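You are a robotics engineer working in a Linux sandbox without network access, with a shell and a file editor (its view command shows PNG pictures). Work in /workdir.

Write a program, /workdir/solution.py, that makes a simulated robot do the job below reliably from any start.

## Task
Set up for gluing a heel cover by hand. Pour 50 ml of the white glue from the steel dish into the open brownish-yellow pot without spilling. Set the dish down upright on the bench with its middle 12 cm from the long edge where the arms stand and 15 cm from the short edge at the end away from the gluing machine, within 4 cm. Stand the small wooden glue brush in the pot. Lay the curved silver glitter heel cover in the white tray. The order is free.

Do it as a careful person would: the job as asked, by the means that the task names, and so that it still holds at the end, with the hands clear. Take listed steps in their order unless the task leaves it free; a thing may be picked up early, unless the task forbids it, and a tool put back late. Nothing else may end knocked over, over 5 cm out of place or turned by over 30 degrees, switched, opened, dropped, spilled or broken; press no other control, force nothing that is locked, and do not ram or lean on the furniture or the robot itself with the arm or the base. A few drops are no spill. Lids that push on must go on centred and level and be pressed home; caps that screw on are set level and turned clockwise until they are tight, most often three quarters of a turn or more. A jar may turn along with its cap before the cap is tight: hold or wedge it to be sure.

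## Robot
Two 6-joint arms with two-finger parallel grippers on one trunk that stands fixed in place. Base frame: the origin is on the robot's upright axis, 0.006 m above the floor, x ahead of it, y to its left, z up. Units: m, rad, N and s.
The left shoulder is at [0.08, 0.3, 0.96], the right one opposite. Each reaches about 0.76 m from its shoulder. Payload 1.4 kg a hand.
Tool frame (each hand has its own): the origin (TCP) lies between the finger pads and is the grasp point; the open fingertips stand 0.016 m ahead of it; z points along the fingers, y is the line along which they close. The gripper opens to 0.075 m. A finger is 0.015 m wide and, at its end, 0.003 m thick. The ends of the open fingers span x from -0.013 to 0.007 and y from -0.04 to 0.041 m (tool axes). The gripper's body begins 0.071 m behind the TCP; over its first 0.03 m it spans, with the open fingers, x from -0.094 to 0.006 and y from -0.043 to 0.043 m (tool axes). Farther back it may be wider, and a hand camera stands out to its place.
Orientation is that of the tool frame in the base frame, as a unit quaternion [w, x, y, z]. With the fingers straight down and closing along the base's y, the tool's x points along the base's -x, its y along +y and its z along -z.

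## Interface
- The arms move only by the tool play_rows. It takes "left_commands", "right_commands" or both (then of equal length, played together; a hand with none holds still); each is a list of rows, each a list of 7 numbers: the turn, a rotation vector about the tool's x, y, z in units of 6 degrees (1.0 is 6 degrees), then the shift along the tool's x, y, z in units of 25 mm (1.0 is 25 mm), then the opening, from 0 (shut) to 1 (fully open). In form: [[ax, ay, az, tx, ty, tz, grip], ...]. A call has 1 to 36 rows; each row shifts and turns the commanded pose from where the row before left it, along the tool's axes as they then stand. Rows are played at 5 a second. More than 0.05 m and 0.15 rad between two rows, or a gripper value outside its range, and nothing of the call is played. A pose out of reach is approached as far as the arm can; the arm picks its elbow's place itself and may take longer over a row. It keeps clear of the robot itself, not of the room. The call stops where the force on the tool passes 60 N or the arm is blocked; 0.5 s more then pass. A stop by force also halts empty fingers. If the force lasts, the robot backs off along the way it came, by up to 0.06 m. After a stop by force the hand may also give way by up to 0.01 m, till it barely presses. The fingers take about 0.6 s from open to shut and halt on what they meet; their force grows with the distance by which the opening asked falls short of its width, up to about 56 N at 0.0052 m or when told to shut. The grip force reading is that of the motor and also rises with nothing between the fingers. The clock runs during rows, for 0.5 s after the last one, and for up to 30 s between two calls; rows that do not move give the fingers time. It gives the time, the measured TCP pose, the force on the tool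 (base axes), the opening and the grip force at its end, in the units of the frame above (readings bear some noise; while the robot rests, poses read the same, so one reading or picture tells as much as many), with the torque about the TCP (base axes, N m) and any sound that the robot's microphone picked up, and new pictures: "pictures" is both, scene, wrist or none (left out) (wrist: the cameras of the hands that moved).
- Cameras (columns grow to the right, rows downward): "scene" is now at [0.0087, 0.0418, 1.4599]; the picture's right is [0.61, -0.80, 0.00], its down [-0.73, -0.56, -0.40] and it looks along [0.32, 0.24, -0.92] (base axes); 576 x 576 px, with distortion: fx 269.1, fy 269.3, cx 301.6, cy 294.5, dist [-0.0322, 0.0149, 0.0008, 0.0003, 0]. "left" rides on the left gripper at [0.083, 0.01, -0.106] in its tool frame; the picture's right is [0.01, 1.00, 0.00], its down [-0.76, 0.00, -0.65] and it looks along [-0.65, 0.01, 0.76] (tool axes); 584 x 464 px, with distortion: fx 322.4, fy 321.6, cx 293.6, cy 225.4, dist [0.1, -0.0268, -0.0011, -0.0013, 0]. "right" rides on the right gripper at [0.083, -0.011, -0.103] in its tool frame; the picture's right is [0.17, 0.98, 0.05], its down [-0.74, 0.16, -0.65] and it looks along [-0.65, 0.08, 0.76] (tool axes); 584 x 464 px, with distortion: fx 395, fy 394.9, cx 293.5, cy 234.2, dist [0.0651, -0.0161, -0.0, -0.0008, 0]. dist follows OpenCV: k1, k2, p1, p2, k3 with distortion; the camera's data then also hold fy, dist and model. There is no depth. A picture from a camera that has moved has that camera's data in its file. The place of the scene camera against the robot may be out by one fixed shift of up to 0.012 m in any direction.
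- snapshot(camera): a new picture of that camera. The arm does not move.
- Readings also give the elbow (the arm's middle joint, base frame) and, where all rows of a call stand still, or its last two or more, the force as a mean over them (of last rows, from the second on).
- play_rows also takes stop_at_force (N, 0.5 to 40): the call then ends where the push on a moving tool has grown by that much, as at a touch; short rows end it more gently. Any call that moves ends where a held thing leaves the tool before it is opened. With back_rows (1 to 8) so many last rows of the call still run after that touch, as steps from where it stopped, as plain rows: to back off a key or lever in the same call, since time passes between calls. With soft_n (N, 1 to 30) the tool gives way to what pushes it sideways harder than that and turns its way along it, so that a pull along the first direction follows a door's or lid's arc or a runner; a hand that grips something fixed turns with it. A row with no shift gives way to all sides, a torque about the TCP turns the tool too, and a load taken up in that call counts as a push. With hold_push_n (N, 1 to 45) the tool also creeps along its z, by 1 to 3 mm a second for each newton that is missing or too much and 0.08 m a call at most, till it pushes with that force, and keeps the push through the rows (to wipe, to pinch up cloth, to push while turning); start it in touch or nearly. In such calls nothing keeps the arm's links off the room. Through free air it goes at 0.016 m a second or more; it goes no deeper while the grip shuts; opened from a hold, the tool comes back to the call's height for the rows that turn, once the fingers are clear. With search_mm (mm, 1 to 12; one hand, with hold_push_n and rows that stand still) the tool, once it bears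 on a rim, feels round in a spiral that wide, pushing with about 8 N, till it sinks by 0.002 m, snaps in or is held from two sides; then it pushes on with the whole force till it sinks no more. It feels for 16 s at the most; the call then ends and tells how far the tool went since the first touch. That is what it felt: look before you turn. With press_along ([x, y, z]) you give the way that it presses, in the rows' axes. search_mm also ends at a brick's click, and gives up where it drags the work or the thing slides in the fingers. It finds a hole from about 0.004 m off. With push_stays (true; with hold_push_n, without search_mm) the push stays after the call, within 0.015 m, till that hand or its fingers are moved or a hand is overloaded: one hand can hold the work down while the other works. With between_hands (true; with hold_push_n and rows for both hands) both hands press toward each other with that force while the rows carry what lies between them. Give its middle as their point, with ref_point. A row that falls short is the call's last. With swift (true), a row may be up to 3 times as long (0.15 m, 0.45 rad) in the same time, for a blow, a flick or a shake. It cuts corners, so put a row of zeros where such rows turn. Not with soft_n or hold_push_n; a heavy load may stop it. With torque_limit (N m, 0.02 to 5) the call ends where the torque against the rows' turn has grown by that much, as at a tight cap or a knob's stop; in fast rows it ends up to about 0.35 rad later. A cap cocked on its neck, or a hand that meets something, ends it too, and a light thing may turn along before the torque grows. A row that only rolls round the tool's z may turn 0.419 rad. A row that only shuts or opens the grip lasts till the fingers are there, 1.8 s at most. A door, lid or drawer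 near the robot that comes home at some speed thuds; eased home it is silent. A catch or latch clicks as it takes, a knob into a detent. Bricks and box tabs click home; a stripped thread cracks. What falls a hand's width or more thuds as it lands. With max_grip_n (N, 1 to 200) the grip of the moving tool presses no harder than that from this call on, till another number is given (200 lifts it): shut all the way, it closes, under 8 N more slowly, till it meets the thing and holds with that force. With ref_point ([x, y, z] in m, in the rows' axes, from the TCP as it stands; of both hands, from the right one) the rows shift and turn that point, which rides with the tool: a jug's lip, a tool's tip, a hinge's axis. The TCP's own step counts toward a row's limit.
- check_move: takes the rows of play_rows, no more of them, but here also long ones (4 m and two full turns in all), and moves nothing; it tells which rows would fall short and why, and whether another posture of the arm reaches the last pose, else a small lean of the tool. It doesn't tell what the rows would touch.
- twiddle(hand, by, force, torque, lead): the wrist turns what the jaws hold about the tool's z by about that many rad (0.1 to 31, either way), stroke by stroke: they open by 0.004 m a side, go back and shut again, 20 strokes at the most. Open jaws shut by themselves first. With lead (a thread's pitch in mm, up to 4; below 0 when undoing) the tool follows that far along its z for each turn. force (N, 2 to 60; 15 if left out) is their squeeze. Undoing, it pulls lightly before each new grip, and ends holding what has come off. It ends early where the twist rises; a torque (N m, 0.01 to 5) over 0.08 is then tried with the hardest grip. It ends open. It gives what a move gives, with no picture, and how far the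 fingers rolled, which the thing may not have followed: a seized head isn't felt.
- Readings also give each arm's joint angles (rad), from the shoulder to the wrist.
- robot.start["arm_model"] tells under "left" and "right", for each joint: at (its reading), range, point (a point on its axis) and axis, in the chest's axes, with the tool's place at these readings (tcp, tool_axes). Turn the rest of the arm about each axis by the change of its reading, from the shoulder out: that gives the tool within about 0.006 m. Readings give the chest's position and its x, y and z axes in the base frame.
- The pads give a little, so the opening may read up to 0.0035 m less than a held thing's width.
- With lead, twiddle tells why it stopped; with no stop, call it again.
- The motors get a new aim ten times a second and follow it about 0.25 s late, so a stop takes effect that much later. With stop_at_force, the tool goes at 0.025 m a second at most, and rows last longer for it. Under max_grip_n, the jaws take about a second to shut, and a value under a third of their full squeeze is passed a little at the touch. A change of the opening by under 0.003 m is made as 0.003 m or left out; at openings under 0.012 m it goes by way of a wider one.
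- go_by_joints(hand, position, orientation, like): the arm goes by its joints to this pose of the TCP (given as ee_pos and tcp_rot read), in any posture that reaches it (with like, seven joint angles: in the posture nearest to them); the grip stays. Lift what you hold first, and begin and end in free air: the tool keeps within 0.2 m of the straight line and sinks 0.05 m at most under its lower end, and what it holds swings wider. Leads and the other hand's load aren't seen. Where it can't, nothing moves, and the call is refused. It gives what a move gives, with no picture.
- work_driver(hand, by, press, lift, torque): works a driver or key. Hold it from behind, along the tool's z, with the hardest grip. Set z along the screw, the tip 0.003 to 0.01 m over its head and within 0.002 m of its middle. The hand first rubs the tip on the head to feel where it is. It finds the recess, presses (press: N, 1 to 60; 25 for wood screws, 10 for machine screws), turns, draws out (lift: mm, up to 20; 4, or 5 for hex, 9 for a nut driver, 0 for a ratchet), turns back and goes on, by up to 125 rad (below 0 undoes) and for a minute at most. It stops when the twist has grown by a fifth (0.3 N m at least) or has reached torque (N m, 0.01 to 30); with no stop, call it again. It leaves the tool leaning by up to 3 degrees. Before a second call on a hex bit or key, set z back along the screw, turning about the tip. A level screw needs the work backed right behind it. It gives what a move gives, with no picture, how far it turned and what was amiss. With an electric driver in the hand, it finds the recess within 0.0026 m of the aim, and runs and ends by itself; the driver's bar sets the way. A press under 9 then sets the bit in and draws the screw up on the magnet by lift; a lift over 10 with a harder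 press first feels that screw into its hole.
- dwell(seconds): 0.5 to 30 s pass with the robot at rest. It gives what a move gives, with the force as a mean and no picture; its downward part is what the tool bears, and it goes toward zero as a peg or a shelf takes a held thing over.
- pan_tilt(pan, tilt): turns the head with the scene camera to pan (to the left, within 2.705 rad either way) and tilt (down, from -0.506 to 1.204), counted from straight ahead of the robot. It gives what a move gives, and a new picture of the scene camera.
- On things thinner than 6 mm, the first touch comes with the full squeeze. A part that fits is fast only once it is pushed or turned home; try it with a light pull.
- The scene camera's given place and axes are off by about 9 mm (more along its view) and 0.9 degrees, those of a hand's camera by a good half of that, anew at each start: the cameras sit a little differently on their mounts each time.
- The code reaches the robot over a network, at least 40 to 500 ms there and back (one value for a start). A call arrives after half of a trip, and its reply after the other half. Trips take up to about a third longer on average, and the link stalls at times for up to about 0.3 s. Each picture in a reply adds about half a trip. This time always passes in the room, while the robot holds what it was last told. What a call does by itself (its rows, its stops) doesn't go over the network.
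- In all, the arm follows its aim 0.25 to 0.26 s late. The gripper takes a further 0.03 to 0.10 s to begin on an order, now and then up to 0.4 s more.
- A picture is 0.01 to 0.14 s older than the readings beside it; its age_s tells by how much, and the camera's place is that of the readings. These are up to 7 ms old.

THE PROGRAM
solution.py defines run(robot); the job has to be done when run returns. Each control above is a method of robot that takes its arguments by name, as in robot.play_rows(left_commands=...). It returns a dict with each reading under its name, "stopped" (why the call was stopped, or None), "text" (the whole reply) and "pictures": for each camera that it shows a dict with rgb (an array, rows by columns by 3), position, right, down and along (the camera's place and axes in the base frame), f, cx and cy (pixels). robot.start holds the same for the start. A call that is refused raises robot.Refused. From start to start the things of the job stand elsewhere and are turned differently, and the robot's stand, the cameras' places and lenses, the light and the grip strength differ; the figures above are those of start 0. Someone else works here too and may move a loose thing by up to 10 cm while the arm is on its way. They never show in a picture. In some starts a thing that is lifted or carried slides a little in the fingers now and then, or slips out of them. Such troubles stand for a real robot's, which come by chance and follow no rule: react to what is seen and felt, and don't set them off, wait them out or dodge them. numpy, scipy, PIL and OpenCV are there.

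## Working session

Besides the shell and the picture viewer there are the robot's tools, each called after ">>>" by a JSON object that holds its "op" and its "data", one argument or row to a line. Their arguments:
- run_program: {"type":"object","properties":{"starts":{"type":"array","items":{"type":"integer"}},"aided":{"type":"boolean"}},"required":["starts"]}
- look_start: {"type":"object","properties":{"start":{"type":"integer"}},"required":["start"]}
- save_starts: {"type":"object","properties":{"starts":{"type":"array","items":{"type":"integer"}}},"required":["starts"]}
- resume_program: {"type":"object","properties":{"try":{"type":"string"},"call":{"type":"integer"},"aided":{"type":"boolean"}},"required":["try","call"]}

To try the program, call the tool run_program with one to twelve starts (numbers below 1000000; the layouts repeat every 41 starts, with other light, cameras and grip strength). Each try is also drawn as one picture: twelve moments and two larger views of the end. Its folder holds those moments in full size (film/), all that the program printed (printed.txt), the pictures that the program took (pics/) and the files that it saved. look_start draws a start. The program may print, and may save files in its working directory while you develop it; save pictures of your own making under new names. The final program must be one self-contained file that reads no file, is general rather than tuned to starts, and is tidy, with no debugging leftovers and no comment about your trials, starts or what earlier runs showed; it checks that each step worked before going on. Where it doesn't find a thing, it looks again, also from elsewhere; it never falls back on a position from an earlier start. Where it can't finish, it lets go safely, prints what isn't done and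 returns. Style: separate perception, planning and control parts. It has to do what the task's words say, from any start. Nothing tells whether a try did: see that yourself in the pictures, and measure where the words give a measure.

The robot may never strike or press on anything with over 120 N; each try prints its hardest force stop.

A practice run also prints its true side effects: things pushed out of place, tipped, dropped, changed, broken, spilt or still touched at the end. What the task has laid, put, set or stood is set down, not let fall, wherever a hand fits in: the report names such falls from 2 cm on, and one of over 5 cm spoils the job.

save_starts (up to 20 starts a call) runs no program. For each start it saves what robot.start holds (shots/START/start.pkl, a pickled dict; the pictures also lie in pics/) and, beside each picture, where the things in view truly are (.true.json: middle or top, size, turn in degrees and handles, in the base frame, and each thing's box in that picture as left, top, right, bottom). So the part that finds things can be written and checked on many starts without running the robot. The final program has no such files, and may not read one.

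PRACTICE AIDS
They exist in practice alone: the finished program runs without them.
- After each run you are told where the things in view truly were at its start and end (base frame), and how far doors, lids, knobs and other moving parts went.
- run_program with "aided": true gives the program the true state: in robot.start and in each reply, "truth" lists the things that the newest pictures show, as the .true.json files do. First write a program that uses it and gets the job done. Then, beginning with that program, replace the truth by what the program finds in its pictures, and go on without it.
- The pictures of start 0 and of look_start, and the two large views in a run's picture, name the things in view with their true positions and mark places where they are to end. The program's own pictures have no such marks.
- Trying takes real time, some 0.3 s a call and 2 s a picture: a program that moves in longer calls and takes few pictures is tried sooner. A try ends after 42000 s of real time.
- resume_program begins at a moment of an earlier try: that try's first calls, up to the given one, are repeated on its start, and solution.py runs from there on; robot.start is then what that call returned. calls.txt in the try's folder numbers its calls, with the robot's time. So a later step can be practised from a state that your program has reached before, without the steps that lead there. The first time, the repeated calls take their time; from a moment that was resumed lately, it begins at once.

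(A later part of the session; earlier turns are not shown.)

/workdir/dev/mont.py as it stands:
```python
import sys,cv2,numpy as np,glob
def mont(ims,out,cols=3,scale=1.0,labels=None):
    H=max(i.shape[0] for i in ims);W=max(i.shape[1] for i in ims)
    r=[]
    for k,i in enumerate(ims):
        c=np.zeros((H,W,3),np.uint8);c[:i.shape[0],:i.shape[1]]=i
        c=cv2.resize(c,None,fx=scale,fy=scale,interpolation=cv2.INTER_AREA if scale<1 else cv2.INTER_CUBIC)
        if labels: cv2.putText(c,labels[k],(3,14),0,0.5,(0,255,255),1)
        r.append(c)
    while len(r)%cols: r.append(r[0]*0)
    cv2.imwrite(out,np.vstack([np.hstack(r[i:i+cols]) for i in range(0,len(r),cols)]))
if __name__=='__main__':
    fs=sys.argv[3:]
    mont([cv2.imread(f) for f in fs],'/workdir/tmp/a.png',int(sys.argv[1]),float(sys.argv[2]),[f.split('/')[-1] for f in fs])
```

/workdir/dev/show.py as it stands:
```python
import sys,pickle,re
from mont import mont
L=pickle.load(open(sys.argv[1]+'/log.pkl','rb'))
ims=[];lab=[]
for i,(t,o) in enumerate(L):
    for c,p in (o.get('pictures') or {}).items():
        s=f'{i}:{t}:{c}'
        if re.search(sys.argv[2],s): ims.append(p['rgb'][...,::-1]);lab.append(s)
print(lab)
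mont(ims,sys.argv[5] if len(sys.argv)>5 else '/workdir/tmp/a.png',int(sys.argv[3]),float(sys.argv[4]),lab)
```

```bash
cd /workdir && cat dev/e4.py dev/e5.py; ls runs runs/*
```

```text
def run(robot):
    r = Proxy(robot)
    try: go(r)
    except Exception: traceback.print_exc(file=__import__('sys').stdout)
    finally: r.save()
def mm(v): return (np.asarray(v) * 1000).round(1)
def go(r):
    T = r.T; link = Link(r); h = Arm(link, 'right'); l = Arm(link, 'left'); w = Workplace(link, h, l); m = h.model
    r.extra = dict(aim=lambda: tuple(h.aim), droop=lambda: m.droop.copy(), shift=lambda: m.camera_shift.copy())
    r.tag = 'survey'; w.survey(); h.grip = FULL_OPENING
    r.tag = 'dish'; rough = w.places[DISH]; seen = []
    for dist in (.42, .21):
        d = w.places[DISH]
        h.travel(w.room(), plan_look(m, w.room(), d.centre, dist, .06)); v = h.look()
        d = VesselFinder(v).find_filled(d, .06 if not seen else .03)
        seen.append((h.read_pose, d.carried(v.pose.inverse()))); m.learn_upright(h.pose, d.axis)
        w.places[DISH] = seen[-1][1].carried(m.camera(h.pose))
    cams = [m.camera(m.as_true(p)) for p, d in seen]; ds = [d.carried(c) for (p, d), c in zip(seen, cams)]
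    rays = [turn_onto(d.axis, UP) @ (d.centre - c.p) for d, c in zip(ds, cams)]
    k = (cams[1].p - cams[0].p) @ (rays[0] - rays[1]) / np.sum((rays[0] - rays[1]) ** 2)
    s = w.bench.scale * (1 + k) / 2; d = ds[1].rescaled(s, cams[1].p); w.places[DISH] = d
    print('scale head', round(w.bench.scale, 4), 'wrist', round(w.bench.scale * k, 4), 'true', round(T['bench back strip']['size'][0] / 1.32, 4), 'droop', np.degrees(m.droop).round(1), 'shift', mm(h.camera_shifts))
    w.head_shift = (d.centre - UP * d.height) - (rough.centre - UP * rough.height); w.bench = Bench(w.bench.frame.shifted(w.head_shift), s)
    for key in (COVER.name, BRUSH.name, TRAY.name): w.places[key] = w.places[key].shifted(w.head_shift)
    w.places[POT].centre += w.head_shift
    print('head shift', mm(w.head_shift), 'dish err', mm(d.centre - UP * d.height / 2 - T['steel glue dish']['centre']))
    def see(pat, dist):
        p = w.places[pat.name]
        h.travel(w.room(), plan_look(m, w.room(), p.p, dist, .06, bearing(p.R[:, 1]))); f = find_flat(h.look(), w.bench, pat, p.p)
        print(pat.name, mm(f.pose.p - p.p), round(f.size, 3), round(f.score, 2)); w.places[pat.name] = f.pose; return f.pose
    def st(tag): print(' ', tag, 'lag', mm(h.pose.p - h.goal.p), np.degrees(turn_vector(h.goal.R.T @ h.pose.R)).round(1), 'z', mm(h.pose.p[2] - w.bench.z), 'F', h.reading('ft_force'), 'g', mm(h.opening), h.reading('finger_force'))
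    def cv(): c = T['long glitter heel cover']; print('  cover', c['centre'], c['top_z'], c.get('lies_open'), [x[2] for x in c['own_corners']])
    r.tag = 'tray'; tray = see(TRAY, .36)
    for width, depth in [(.045, .012), (.030, .020), (.055, .030)]:
        r.tag = 'cover'; h.grip = FULL_OPENING; cover = see(COVER, .26)
        opts = []
        for flip, flip2, pitch in itertools.product((0, np.pi), (0, np.pi), np.radians([0, -10, 10, -20, 20, -30, 30])):
            R = turn_z(flip + np.pi / 2) @ FINGERS_DOWN
            rel = Pose(np.array([0, -.003, 0]) - R @ [.002, 0, TIP_AHEAD], R)
            g = cover @ rel; put = tray @ Pose(np.array([0, 0, -.027]), turn_z(flip2)) @ Pose(np.array([0, .008, 0]), np.eye(3)) @ rel
            put = put.turned(turn(np.cross(heading(m.outward(put.p)), UP) * pitch), put.to_world([0, 0, TIP_AHEAD]))
            sl = min(m.slack(p.raised(z)) for p in (g, put) for z in (-.02, .1)); cl = min(w.room().clearance(m.balls(p, o)) for p, o in ((g, width), (put, .03)))
            if sl > .03: opts.append((min(sl, .2) + min(cl, .015) * 30 - abs(pitch) * .3, sl, cl, pitch, g, put))
        _, sl, cl, pitch, g, put = max(opts, key=lambda o: o[0]); print('slack', round(sl, 2), 'clear', mm(cl), 'pitch', round(pitch, 2))
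        h.grip = width; h.travel(w.room(), g.raised(.04)); h.follow(g.raised(.012)); h.settle(); st('over')
        h.follow(g.raised(-depth), speed=.03, wait=.2); st('press'); r.tag = 'press'; h.look()
        for o in np.arange(width - .008, 0, -.008): h.grip = o; h.play([h.aim])
        h.set_grip(0); st('pinch'); r.tag = 'pinch'; h.look()
        h.follow(g.raised(.11), speed=.08); st('lift'); r.tag = 'lift'; h.look(); cv()
        if T['long glitter heel cover']['top_z'] > w.bench.z + .05:
            l.travel(w.room(arm=l), plan_look(l.model, w.room(arm=l), h.pose.p, .45, .06)) if False else None
            w.head_view(*HEAD_TURNS[0])
            h.travel(w.room(), put.raised(.11)); r.tag = 'carry'; h.look(); cv()
            h.follow(put.raised(.05)); h.settle(); h.look(); h.follow(put.raised(.004), speed=.04); st('put'); r.tag = 'put'; h.look(); cv()
            h.set_grip(.045); h.look(); h.follow(put.raised(.11)); r.tag = 'left'; h.look(); cv(); print('tray', T['white work tray'])
            break
    h.grip = FULL_OPENING; r.tag = 'pot'; p = w.places[POT]
    h.travel(w.room(), plan_look(m, w.room(), p.centre - UP * .03, .27, .06)); v = h.look(); p2 = VesselFinder(v).find(p, .03)
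    print('pot', mm(p2.centre - p.centre), p2.axis, round(p2.support, 2)); pot = w.places[POT] = p2.but(centre=v.at_height(p2.centre, w.bench.z + p2.height), axis=UP)
    r.tag = 'brush'; brush = see(BRUSH, .25); opts = []
    for flip, lean in itertools.product((0, np.pi), np.radians([0, 15, 30, 45])):
        R = turn_y(-lean) @ turn_z(flip) @ FINGERS_DOWN; rel = Pose(np.array([-.04, 0, -.003]) - R @ [0, 0, .011], R); g = brush @ rel
        if min(m.slack(g.raised(z)) for z in (-.02, .08)) < .05 or w.room().clearance(m.balls(g, .03)) < .002: continue
        for az, spin in itertools.product(np.radians(np.arange(0, 360, 30)), repeat=2):
            B = turn_z(az) @ turn_y(np.pi / 2 + radians(15)) @ turn_x(spin)
            b = Pose(pot.centre - UP * (pot.height - .003) - B[:, 0] * BRUSH_LENGTH / 2 * s, B); put = b @ rel
            sl = min(m.slack(put.raised(z)) for z in (-.01, .11))
            if sl > .05: opts.append((min(sl, .2) + min(w.room().clearance(m.balls(put, .03)), .015) * 30 - abs(lean - .5) * .3 - put.R[2, 2] * .1, flip, lean, g, put))
    sc, flip, lean, g, put = max(opts, key=lambda o: o[0]); print('brush', len(opts), round(sc, 2), flip, round(lean, 2), put.R[:, 2])
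    h.grip = .03; h.travel(w.room(), g.raised(.05)); h.follow(g.raised(.016)); h.settle(); st('over'); h.look()
    h.follow(g.raised(-.003), speed=.03); st('down'); h.follow(g.raised(-.008), speed=.03); st('down'); h.set_grip(0); st('grip'); h.look()
    h.follow(g.raised(.08)); r.tag = 'blift'; h.look(); print(T['glue brush'])
    load = np.c_[g.to_local(brush.to_world([(x, 0, 0) for x in (0, .025, .05)])), [.012] * 3]
    h.travel(w.room(), put.raised(.11), load); h.follow(put.raised(.09)); h.settle(); r.tag = 'bover'; h.look(); print(T['glue brush'])
    h.follow(put, speed=.05); h.settle(); st('in'); h.look(); print(T['glue brush']); h.set_grip(.03); h.look()
    h.follow(put.shifted(-put.R[:, 2] * .04 + UP * .02)); h.look(); print(T['glue brush'], T['yellow glue pot']['centre'])
    r.tag = 'joints'; st('before'); a = h.read_pose
    link.call('go_by_joints', hand='right', position=h.reading('ee_pos'), orientation=h.reading('tcp_rot'), like=h.reading('joint angles')); h.aim = a; h.trim *= 0; st('joints')
    h.follow(h.goal.raised(.03)); st('up'); h.follow(h.goal.raised(-.03)); st('down')
    w.rest(h); st('rest'); r.tag = 'end'; w.head_view(*HEAD_TURNS[0])
def run(robot):
    r = Proxy(robot)
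    try: go(r)
    except Exception: traceback.print_exc(file=__import__('sys').stdout)
    finally: r.save()
def mm(v): return (np.asarray(v) * 1000).round(1)
def go(r):
    T = r.T; link = Link(r); h = Arm(link, 'right'); l = Arm(link, 'left'); w = Workplace(link, h, l); m = h.model
    r.extra = dict(aim=lambda: tuple(h.aim), droop=lambda: m.droop.copy(), shift=lambda: m.camera_shift.copy())
    r.tag = 'survey'; w.survey(); h.grip = FULL_OPENING
    r.tag = 'dish'; rough = w.places[DISH]; seen = []
    for dist in (.42, .21):
        d = w.places[DISH]
        h.travel(w.room(), plan_look(m, w.room(), d.centre, dist, .06)); v = h.look()
        d = VesselFinder(v).find_filled(d, .06 if not seen else .03)
        seen.append((h.read_pose, d.carried(v.pose.inverse()))); m.learn_upright(h.pose, d.axis)
        w.places[DISH] = seen[-1][1].carried(m.camera(h.pose))
    cams = [m.camera(m.as_true(p)) for p, d in seen]; ds = [d.carried(c) for (p, d), c in zip(seen, cams)]
    rays = [turn_onto(d.axis, UP) @ (d.centre - c.p) for d, c in zip(ds, cams)]
    k = (cams[1].p - cams[0].p) @ (rays[0] - rays[1]) / np.sum((rays[0] - rays[1]) ** 2)
    s = w.bench.scale * (1 + k) / 2; d = ds[1].rescaled(s, cams[1].p); w.places[DISH] = d
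    print('scale head', round(w.bench.scale, 4), 'wrist', round(w.bench.scale * k, 4), 'true', round(T['bench back strip']['size'][0] / 1.32, 4), 'droop', np.degrees(m.droop).round(1), 'shift', mm(h.camera_shifts))
    w.head_shift = (d.centre - UP * d.height) - (rough.centre - UP * rough.height); w.bench = Bench(w.bench.frame.shifted(w.head_shift), s)
    for key in (COVER.name, BRUSH.name, TRAY.name): w.places[key] = w.places[key].shifted(w.head_shift)
    w.places[POT].centre += w.head_shift
    print('head shift', mm(w.head_shift), 'dish err', mm(d.centre - UP * d.height / 2 - T['steel glue dish']['centre']))
    def see(pat, dist):
        p = w.places[pat.name]
        h.travel(w.room(), plan_look(m, w.room(), p.p, dist, .06, bearing(p.R[:, 1]))); f = find_flat(h.look(), w.bench, pat, p.p)
        print(pat.name, mm(f.pose.p - p.p), round(f.size, 3), round(f.score, 2)); w.places[pat.name] = f.pose; return f.pose
    def st(tag): print(' ', tag, 'lag', mm(h.pose.p - h.goal.p), np.degrees(turn_vector(h.goal.R.T @ h.pose.R)).round(1), 'z', mm(h.pose.p[2] - w.bench.z), 'F', h.reading('ft_force')[2], 'M', round(h.pose.R[:, 0] @ h.reading('moment'), 2), 'g', mm(h.opening), h.reading('finger_force'))
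    def cv(): c = T['long glitter heel cover']; print('  cover', c['centre'], c['top_z'], c.get('lies_open'), [x[2] for x in c['own_corners']])
    r.tag = 'tray'; tray = see(TRAY, .36)
    for width, depth in [(.06, .025), (.045, .035), (.07, .04)]:
        r.tag = 'cover'; h.grip = FULL_OPENING; cover = see(COVER, .26)
        opts = []
        for flip, flip2, pitch in itertools.product((0, np.pi), (0, np.pi), np.radians([0, -10, 10, -20, 20, -30, 30])):
            R = turn_z(flip + np.pi / 2) @ FINGERS_DOWN
            rel = Pose(np.array([0, -.003, 0]) - R @ [.002, 0, TIP_AHEAD], R)
            g = cover @ rel; put = tray @ Pose(np.array([0, 0, -.027]), turn_z(flip2)) @ Pose(np.array([0, .008, 0]), np.eye(3)) @ rel
            put = put.turned(turn(np.cross(heading(m.outward(put.p)), UP) * pitch), put.to_world([0, 0, TIP_AHEAD]))
            sl = min(m.slack(p.raised(z)) for p in (g, put) for z in (-.02, .1)); cl = min(w.room().clearance(m.balls(p, o)) for p, o in ((g, width), (put, .03)))
            if sl > .03: opts.append((min(sl, .2) + min(cl, .015) * 30 - abs(pitch) * .3, sl, cl, pitch, g, put))
        _, sl, cl, pitch, g, put = max(opts, key=lambda o: o[0]); print('slack', round(sl, 2), 'clear', mm(cl), 'pitch', round(pitch, 2))
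        h.grip = width; h.travel(w.room(), g.raised(.04)); h.follow(g.raised(.012)); h.settle(); st('over')
        h.follow(g.raised(-depth), speed=.03, wait=.2); st('press'); r.tag = 'press'
        for k in range(6):
            M = h.pose.R[:, 0] @ h.reading('moment')
            if abs(M) < .05: break
            h.follow(h.goal.turned(turn(h.pose.R[:, 0] * radians(np.clip(M * 2.5, -1, 1))), h.goal.to_world([0, 0, TIP_AHEAD]))); st('bal')
        h.look()
        for o in np.arange(width - .01, 0, -.01): h.grip = o; h.play([h.aim]); st('close'); h.look()
        h.set_grip(0); st('pinch'); r.tag = 'pinch'; h.look()
        h.follow(g.raised(.11), speed=.08); st('lift'); r.tag = 'lift'; h.look(); cv()
        if T['long glitter heel cover']['top_z'] > w.bench.z + .05:
            l.travel(w.room(arm=l), plan_look(l.model, w.room(arm=l), h.pose.p, .45, .06)) if False else None
            w.head_view(*HEAD_TURNS[0])
            h.travel(w.room(), put.raised(.11)); r.tag = 'carry'; h.look(); cv()
            h.follow(put.raised(.05)); h.settle(); h.look(); h.follow(put.raised(.004), speed=.04); st('put'); r.tag = 'put'; h.look(); cv()
            h.set_grip(.045); h.look(); h.follow(put.raised(.11)); r.tag = 'left'; h.look(); cv(); print('tray', T['white work tray'])
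            break
    w.rest(h); r.tag = 'end'; w.head_view(*HEAD_TURNS[0])
runs:
003_start28
004_start28
005_start0
005_start21
005_start9
006_start28
007_start1
007_start26
008_start2
008_start5

runs/003_start28:
calls.txt
film
film.png
log.pkl
pics
printed.txt
solution.py

runs/004_start28:
calls.txt
film
film.png
log.pkl
pics
printed.txt
solution.py

runs/005_start0:
calls.txt
film
film.png
log.pkl
pics
printed.txt
solution.py

runs/005_start21:
calls.txt
film
film.png
log.pkl
pics
printed.txt
solution.py

runs/005_start9:
calls.txt
film
film.png
log.pkl
pics
printed.txt
solution.py

runs/006_start28:
pics

runs/007_start1:
calls.txt
film
film.png
log.pkl
pics
printed.txt
solution.py

runs/007_start26:
calls.txt
film
film.png
log.pkl
pics
printed.txt
solution.py

runs/008_start2:
calls.txt
film
film.png
log.pkl
pics
printed.txt
solution.py

runs/008_start5:
calls.txt
film
film.png
log.pkl
pics
printed.txt
solution.py
```

View /workdir/start0/pics/000_scene.png

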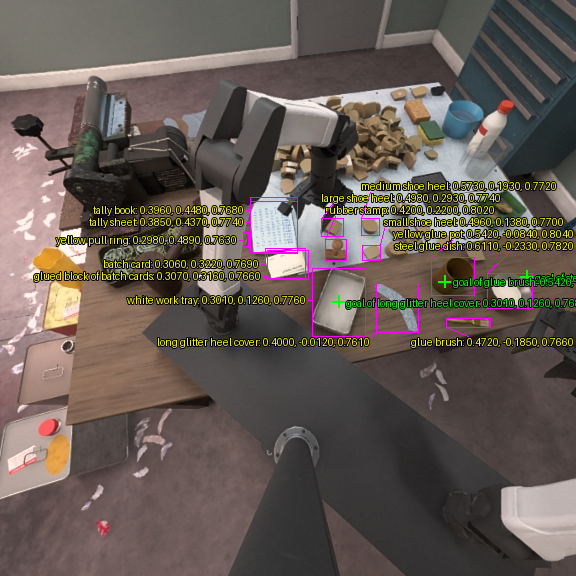

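```bash
cd /workdir/dev && cat ../runs/005_start0/printed.txt | head -80; cat e3.py; python show.py ../runs/005_start9 '.' 6 0.5
```

```text
           t=1.5 pos [0.3953 0.3005 0.996 ] err mm [-1.4  0.2 -4. ] deg [-0.2  0.6 -0.1] F [-7.4, -0.2, -4.4] g 0.075 0.1 
           t=3.2 pos [ 0.396  -0.3007  0.9985] err mm [-1.8 -0.3 -1.5] deg [0.  0.1 0. ] F [-4.9, -0.6, -3.4] g 0.075 0.1 
           t=4.5 pos [0.3606 0.3292 1.0185] err mm [ 0.6 -0.8 -1.5] deg [0.3 0.3 0.1] F [4.3, -0.5, 2.2] g 0.075 0.0 
           t=7.8 pos [ 0.2487 -0.578   1.0212] err mm [-1.3  2.   1.2] deg [0.1 0.2 0.2] F [-2.8, 3.9, -2.8] g 0.075 0.1 
dish       t=13.4 pos [ 0.5069 -0.2368  0.9852] err mm [ 0.2 -0.7  3.2] deg [ 0.  -0.5 -0.5] F [3.4, -0.2, 1.5] g 0.075 0.1 
dish       t=15.3 pos [ 0.5586 -0.2309  0.916 ] err mm [ 0.  -1.1  4. ] deg [-0.1 -0.6 -0.6] F [-14.2, -1.8, -4.1] g 0.075 0.1 
dish       t=18.2 pos [ 0.5745 -0.2173  0.9055] err mm [-0.6  1.3 -6.5] deg [-0.2  0.9  0.3] F [13.9, 2.1, 2.3] g 0.075 0.0 
dish       t=20.3 pos [ 0.5724 -0.2274  0.9154] err mm [ 1.2 22.6  3.4] deg [ 21.5   0.8 -92.5] F [-4.0, -0.6, 0.8] g 0.075 0.0 
dish       t=23.4 pos [ 0.601  -0.2291  0.8678] err mm [18.2 -2.3 -4.2] deg [ 20.3   2.2 -91.7] F [8.7, 0.1, 0.6] g 0.075 0.0 
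pot        t=24.9 pos [ 0.6187 -0.2097  0.9068] err mm [ 155.  -101.1  -67.2] deg [  20.7    1.6 -106.2] F [-2.3, -0.1, 2.2] g 0.075 0.0 
pot        t=26.7 pos [ 0.6434 -0.2523  0.8344] err mm [ 132.  -165.   -69.6] deg [  20.7    0.8 -106.8] F [-5.2, -1.0, 0.4] g 0.075 0.0 
pot        t=28.8 pos [ 0.6395 -0.2614  0.8162] err mm [ 110.6 -177.4  -87.8] deg [  9.7  -0.7 -71.4] F [10.7, 0.6, -1.4] g 0.075 0.1 
brush      t=31.7 pos [ 0.531  -0.221   0.8159] err mm [ 79.3 -40.2 -90.1] deg [ 10.4  -1.8 -72.3] F [3.0, -0.5, -1.9] g 0.075 0.2 
tray       t=33.4 pos [ 0.5777 -0.1548  0.8395] err mm [ 301.6 -256.2  -76.5] deg [  11.6    6.7 -104.8] F [-9.7, -2.4, -0.9] g 0.075 0.2 
           t=37.0 pos [ 0.4544 -0.2313  0.8045] err mm [  54.4 -219.3  -96.5] deg [ 12.5   5.1 -97.2] F [2.8, -0.4, -0.3] g 0.0501 0.1 
cover      t=38.4 pos [ 0.4588 -0.2286  0.781 ] err mm [  58.8 -216.6  -10. ] deg [ 13.5   5.2 -97.1] F [-5.3, -0.4, 8.4] g 0.0498 0.0 
wall 71.71242594718933
Traceback (most recent call last):
  File "solution.py", line 118, in run
    try: go(b)
         ~~^^^
  File "solution.py", line 155, in go
    on = xs[m[px[:,1], px[:,0]] > 0]; print('cover span', on.min(), on.max())
                                                          ~~~~~~^^
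ValueError: zero-size array to reduction operation minimum which has no identity
def run(robot):
    b = Bot(robot); t0 = time.time()
    try: go(b)
    finally: b.save(); print('wall', time.time()-t0)
def mount(b, h):
    c = Cam(b.r.start['pictures'][h]); p0 = np.array(b.r.start[h+'_ee_pos']); R0 = quat(b.r.start[h+'_tcp_rot'])
    return R0.T @ (c.p - p0), R0.T @ c.R
def look_pose(b, h, target, height, rolls=(0,), pitch=0):
    base = b.kin[h].pt[0]; az = math.atan2(target[1]-base[1], target[0]-base[0]); tc, Rc = mount(b, h)
    for g in np.arange(pitch, 1.0, .05):
        for ro in rolls:
            R = Rz(az) @ Ry(-g) @ DOWN @ Rz(ro); d = R @ unit([-.38, 0, .92])
            cam = target - d*(height - 0 + (R @ tc)[2])/-d[2]; p = cam - R @ tc
            if b.kin[h].margin(p, R) > .12: return p, R
def go(b):
    h = 'right'; T = b.T
    for hh in ('left', 'right'): b.move(hh, b.cmd[hh][0]*[1,1,0]+[0,0,1.0], DOWN)
    b.move('left', [0.36, 0.33, 1.02], Ry(-.2) @ DOWN)
    b.move(h, [0.25, -0.58, 1.02], Rz(-1.0) @ Ry(-.2) @ DOWN, hold=1)
    pot = np.array(T['yellow glue pot']['centre']); dish = np.array(T['steel glue dish']['centre']); zb = T['steel glue dish']['foot_top_z'][0]
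    b.call('pan_tilt', 'scene', pan=-0.2, tilt=1.0)
    for tg, tag, hs in [(dish, 'dish', [(.2,0),(.13,0),(.13,1.),(.13,-1.2),(.09,0)]), (pot, 'pot', [(.17,0),(.1,0),(.1,1.2)]), (np.array(T['glue brush']['centre']), 'brush', [(.14,0)]), (np.array(T['white work tray']['centre']), 'tray', [(.14,0)])]:
        for hgt, ro in hs:
            x = look_pose(b, h, tg, hgt, (ro,))
            if x: b.move(h, *x, hold=1, pictures='wrist', tag=tag, v=.04, w=.14)
    tc, Rc = mount(b, h)
    for wid, depth in [(.05, .018), (.032, .018), (.05, .008)]:
        cv = T['long glitter heel cover']
        oc = np.array(cv['own_corners']); c = np.array(cv['centre']); L = unit(oc[1]-oc[2]); c[2] = zb
        a = math.atan2(L[1], L[0]) - math.pi/2
        a = (a - 0.6 + math.pi/2) % math.pi - math.pi/2 + 0.6
        R = Rz(a) @ DOWN; g = c
        b.move(h, g + [0,0,.14], R, grip=wid/.075)
        for k in range(2):
            o = b.move(h, g + [0,0,.03], R, hold=2, pictures='wrist', tag='cover')
            cam = Cam(o['pictures'][h]); im = cam.rgb.astype(int)
            m = cv2.morphologyEx(((im[...,2] > np.median(im[:200,:,2])*1.5)).astype(np.uint8), cv2.MORPH_CLOSE, np.ones((7,7)))
            p, Q = b.pose(h); xs = np.arange(-.04, .04, .0005)
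            px = cam.proj(np.r_[p[:2], zb] + xs[:,None]*R[:,0]).round().astype(int)
            on = xs[m[px[:,1], px[:,0]] > 0]; print('cover span', on.min(), on.max())
            g = g + R[:,0]*((on.min()+on.max())/2 - .007)
        o = b.move(h, g + [0,0,.018-depth], R, v=0.005, hold=2, pictures='wrist', tag='press')
        b.path(h, [], hold=2, grip=0, tag='pinch', pictures='wrist')
        b.move(h, g+[0,0,.13], v=0.015, pictures='both', tag='lift')
        print(T['long glitter heel cover'])
        b.move(h, g+[0,0,.02], v=0.01, pictures='wrist', tag='lower')
        b.path(h, [], hold=2, grip=0.6)
        b.move(h, g+[0,0,.14], pictures='wrist', tag='left')
        print(T['long glitter heel cover'])
['0:start:scene', '0:start:right', '0:start:left', '5:scene:scene', '6:dish:right', '7:dish:right', '8:dish:right', '9:dish:right', '10:dish:right', '11:pot:right', '12:pot:right', '13:pot:right', '14:brush:right', '15:tray:right', '17:cover:right']
```

```bash
cd /workdir/dev && cat ../runs/007_start1/printed.txt | head -80; cat ../runs/008_start2/printed.txt; python show.py ../runs/007_start26 '.' 6 0.5 /workdir/tmp/b.png
```

```text
scale head 0.99 wrist 0.9736 true 0.9826 droop [0.6 4.2 0. ] shift [[-2.7 -1.4  0.8]
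 [-2.4 -1.6  0.4]]
head shift [-15.2 -35.2 -12.8] dish err [-4.7 -5.8  2.9]
tray [ 9.9 -8.8 -0.2] 0.98 0.83
heel cover [ 6.2 -1.4 -0. ] 1.005 0.83
slack 0.36 clear 2.3 pitch 0.17
  over lag [-0.5  0.1 -0.3] [-0.5 -0.3 -0.3] z 28.7 F [-0.5, 1.0, 0.7] g 44.9 0.0
  press lag [0.1 0.7 8.4] [-0.5 -0.4 -0.3] z 13.4 F [-0.1, 0.6, 5.3] g 44.9 0.8
  pinch lag [-0.7 -0.9  8. ] [-0.3  0.  -0.4] z 13.0 F [1.2, -0.1, 4.0] g 0.0 44.1
  lift lag [ -5.3  -3.6 -13.6] [ 0.9  0.6 -0.3] z 113.4 F [0.2, 0.8, -1.6] g 0.0 44.0
  cover [0.382, 0.007, 0.728] 0.728 1.0 [0.728, 0.728, 0.728, 0.728]
heel cover [ 8.4 19.8  0. ] 1.006 0.82
slack 0.29 clear 2.3 pitch 0.17
  over lag [0.9 0.7 0.3] [-0.7 -0.3 -0. ] z 29.3 F [0.3, 0.8, 1.9] g 30.4 0.1
  press lag [ 1.4  0.2 15.8] [-0.7 -0.  -0. ] z 12.8 F [-2.0, -1.4, 6.9] g 30.4 0.1
  pinch lag [ 1.5  0.5 15.5] [-1.   0.2 -0. ] z 12.5 F [-1.7, -1.1, 7.4] g 0.0 43.9
  lift lag [ -4.8  -3.3 -14.7] [0.8 0.8 0. ] z 112.3 F [5.7, 4.1, -1.6] g 0.0 44.3
  cover [0.387, 0.019, 0.728] 0.728 1.0 [0.728, 0.728, 0.728, 0.728]
heel cover [ 5.3 12.3  0. ] 1.005 0.82
slack 0.25 clear 2.3 pitch 0.17
  over lag [-0.2  1.7  1.1] [-0.8 -0.2 -0.5] z 30.1 F [-0.2, 0.2, 3.0] g 55.1 0.0
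  press lag [ 0.4  2.1 25.8] [-0.6 -0.  -0.5] z 12.8 F [-5.1, -4.0, 11.3] g 55.1 0.7
  pinch lag [ 1.5  3.3 25. ] [-1.1  0.6 -0.4] z 12.0 F [-3.6, -3.5, 10.5] g 0.0 42.7
  lift lag [ -5.   -2.7 -15.1] [ 1.1  0.9 -0.1] z 111.9 F [0.0, -0.7, -2.6] g 0.0 41.9
  cover [0.399, 0.042, 0.728] 0.728 1.0 [0.728, 0.728, 0.728, 0.728]
pot [ 7.2 -3.  -2.7] [-0.0031  0.0083  1.    ] 0.81
brush [ 1.6 -0.1 -0. ] 1.003 0.82
brush 4 -0.33 0 0.0 [ 0.0148  0.9744 -0.2241]
  over lag [0.5 1.5 0.6] [-0.8  0.1 -0.4] z 29.6 F [-0.2, 0.5, 2.1] g 29.7 0.1
  down lag [1.2 1.1 0. ] [-0.7 -0.  -0.3] z 10.0 F [0.4, 0.3, 0.3] g 29.7 0.0
  down lag [1.1 1.1 4.5] [-0.7 -0.  -0.3] z 9.5 F [-1.3, -0.5, 4.6] g 29.7 0.8
  grip lag [-2.2  1.5  4.4] [ 0.1  0.3 -0.3] z 9.4 F [-3.7, -1.5, 5.4] g 6.3 56.9
{'name': 'glue brush', 'centre': [0.422, -0.173, 0.803], 'size': [0.113, 0.019, 0.01], 'yaw': -90.0, 'tilt': 1, 'foot_top_z': [0.798, 0.809]}
{'name': 'glue brush', 'centre': [0.479, -0.093, 0.878], 'size': [0.113, 0.019, 0.01], 'yaw': -51.0, 'tilt': 77, 'foot_top_z': [0.822, 0.935]}
  in lag [-0.1 -0.3  1.3] [-0.  -0.9  0.1] z 99.3 F [-2.7, 0.4, 2.0] g 6.3 56.9
{'name': 'glue brush', 'centre': [0.48, -0.093, 0.791], 'size': [0.113, 0.019, 0.01], 'yaw': -51.0, 'tilt': 77, 'foot_top_z': [0.735, 0.848]}
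{'name': 'glue brush', 'centre': [0.494, -0.064, 0.777], 'size': [0.113, 0.019, 0.01], 'yaw': -93.0, 'tilt': 57, 'foot_top_z': [0.726, 0.827]} [0.484, -0.004, 0.769]
  before lag [-2.2  0.9 -9.1] [ 0.5 -0.8  1.2] z 117.9 F [-0.7, 1.2, -2.3] g 30.4 0.1
  joints lag [-0.3  0.4  0.2] [ 0.   0.1 -0.1] z 118.1 F [1.0, -0.3, -0.6] g 30.4 0.0
  up lag [ 0.1  0.6 -5. ] [-0.  -0.1  0.4] z 142.9 F [2.0, -1.0, -1.6] g 30.4 0.0
  down lag [-0.7  0.5  4. ] [0.1 0.  0.1] z 121.9 F [-4.2, 1.2, 2.7] g 30.4 0.0
  rest lag [ 4.1  1.  -4.1] [-0.4  0.6  0.1] z 286.3 F [4.0, -3.3, 1.1] g 30.4 0.0
wall 168 clock 141.5 calls 88
scale head 1.0019 wrist 1.0054 true 1.0 droop [1.3 2.6 0. ] shift [[ 3.  -5.6  2.7]]
head shift [11.9  5.4  3. ] dish err [-3.4 -3.7 -0.1]
tray [ -2.  -17.2   0.1] 0.991 0.85
heel cover [  0.3 -10.2   0. ] 1.015 0.83
slack 0.24 clear 2.3 pitch 0.17
  over lag [-0.   0.6  0.2] [-0.8 -0.5  0.1] z 29.2 F 2.2 M 0.05 g 60.0 0.0
  press lag [-0.1  0.7 25.3] [-0.8 -0.4  0.1] z 17.3 F 10.4 M 0.32 g 60.1 1.3
  bal lag [ 0.1  0.5 25. ] [-0.9  0.1 -0. ] z 17.0 F 11.6 M 0.34 g 60.0 0.2
  bal lag [-0.9  1.8 25. ] [-1.1  0.3 -0.2] z 17.0 F 10.6 M 0.17 g 60.0 0.1
  bal lag [-0.6  1.4 25.2] [-1.5  0.3 -0.1] z 17.1 F 11.0 M 0.25 g 60.0 0.3
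  bal lag [-0.7  1.9 24.9] [-1.2  0.8 -0.1] z 16.8 F 10.8 M -0.15 g 60.0 0.0
  bal lag [-0.7  1.8 25. ] [-1.   0.9 -0.1] z 16.9 F 12.0 M 0.16 g 60.0 0.2
  bal lag [-0.7  1.8 25. ] [-1.4  0.9 -0.2] z 16.9 F 10.0 M 0.17 g 60.0 0.1
  close lag [-0.7  1.8 25. ] [-1.4  0.9 -0.2] z 16.9 F 10.7 M 0.08 g 50.3 1.0
  close lag [-0.6  2.1 24.9] [-1.4  0.8 -0.2] z 16.8 F 10.3 M 0.03 g 38.1 1.4
  close lag [-0.3  2.2 24.8] [-1.6  0.7 -0.2] z 16.7 F 11.5 M -0.03 g 28.6 1.4
  close lag [-0.2  2.3 24.8] [-1.6  0.7 -0.2] z 16.7 F 11.3 M 0.05 g 18.9 1.5
  close lag [-0.   2.4 24.9] [-1.5  0.8 -0.1] z 16.8 F 10.9 M 0.09 g 10.1 1.4
  pinch lag [ 0.3  3.  24.7] [-1.7  0.7 -0.2] z 16.6 F 10.3 M -0.07 g 6.4 33.7
  lift lag [ -3.6  -2.6 -14.7] [1.  0.4 0. ] z 112.3 F -1.4 M 0.0 g 6.3 31.9
  cover [0.393, -0.017, 0.834] 0.872 0.45 [0.84, 0.801, 0.811, 0.849]
  cover [0.285, 0.084, 0.846] 0.886 0.46 [0.854, 0.809, 0.822, 0.864]
  put lag [0.4 1.2 2.1] [-0.  -0.6  0.4] z 24.9 F 0.9 M -0.02 g 6.4 34.0
  cover [0.282, 0.086, 0.764] 0.788 0.84 [0.761, 0.759, 0.759, 0.766]
  cover [0.281, 0.084, 0.762] 0.777 1.0 [0.759, 0.759, 0.759, 0.759]
tray {'name': 'white work tray', 'centre': [0.281, 0.089, 0.769], 'size': [0.17, 0.1, 0.03], 'yaw': -20.0, 'tilt': 0, 'foot_top_z': [0.754, 0.784]}
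wall 98 clock 73.2 calls 51
['0:start:scene', '0:start:right', '0:start:left', '3:survey:scene', '4:survey:scene', '5:survey:scene', '7:dish:right', '9:dish:right']
```

```bash
cd /workdir/dev && cat ../runs/007_start26/printed.txt; cat ../runs/008_start5/printed.txt; python show.py ../runs/004_start28 '.' 7 0.42; python show.py ../runs/007_start1 '.' 7 0.42 /workdir/tmp/b.png
```

```text
scale head 0.998 wrist 1.0255 true 1.0197 droop [-1.3 -2.   0. ] shift []
Traceback (most recent call last):
  File "solution.py", line 1121, in run
    try: go(r)
         ~~^^^
  File "solution.py", line 1143, in go
    w.places[POT].centre += w.head_shift
    ~~~~~~~~^^^^^
KeyError: Shape(top=0.036, foot=0.033, height=0.085, wall=0.002, depth=0.082)
wall 36 clock 27.7 calls 10
scale head 0.9833 wrist 0.9971 true 0.9727 droop [-1.  -0.8  0. ] shift [[-6.6 -0.5  5.8]]
head shift [23.6  2.7 -8.7] dish err [1.9 2.1 0.1]
tray [-14.9   3.6   0.2] 1.006 0.86
heel cover [-9.3  1.5  0. ] 1.01 0.84
Traceback (most recent call last):
  File "solution.py", line 1130, in run
    try: go(r)
         ~~^^^
  File "solution.py", line 1171, in go
    _, sl, cl, pitch, g, put = max(opts, key=lambda o: o[0]); print('slack', round(sl, 2), 'clear', mm(cl), 'pitch', round(pitch, 2))
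                               ~~~^^^^^^^^^^^^^^^^^^^^^^^^^^
ValueError: max() iterable argument is empty
wall 24 clock 23.3 calls 12
['0:start:scene', '0:start:right', '0:start:left', '2:cover:right', '3:cover:right', '4:pinch:right', '5:pinch:right', '6:pinch:right', '7:play_rows:right', '8:play_rows:scene', '8:play_rows:right', '9:play_rows:right', '10:play_rows:right', '11:play_rows:scene', '11:play_rows:right', '13:pre:right', '14:at:right', '15:shut:right', '16:lift:right', '17:watch:left', '18:over:right', '19:pour15:right', '20:L15:left', '22:L15b:left', '24:L15c:left', '25:pour20:right', '26:L20:left', '28:L20b:left', '30:L20c:left', '31:pour23:right', '32:L23:left', '34:L23b:left', '36:L23c:left', '37:pour26:right', '38:L26:left', '40:L26b:left', '42:L26c:left', '43:pour29:right', '44:L29:left', '46:L29b:left', '48:L29c:left', '49:pour32:right', '50:L32:left', '52:L32b:left', '54:L32c:left', '55:pour35:right', '56:L35:left', '58:L35b:left', '60:L35c:left', '61:pour38:right', '62:L38:left', '64:L38b:left', '66:L38c:left', '67:back:right', '69:down:right', '71:after:right', '72:Lend:left']
['0:start:scene', '0:start:right', '0:start:left', '3:survey:scene', '5:dish:right', '7:dish:right', '9:tray:right', '11:cover:right', '16:press:right', '23:pinch:right', '25:lift:right', '27:cover:right', '32:press:right', '37:pinch:right', '39:lift:right', '41:cover:right', '46:press:right', '54:pinch:right', '56:lift:right', '58:pot:right', '60:brush:right', '64:brush:right', '68:brush:right', '70:blift:right', '76:bover:right', '78:bover:right', '80:bover:right', '82:bover:right', '87:end:scene']
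```

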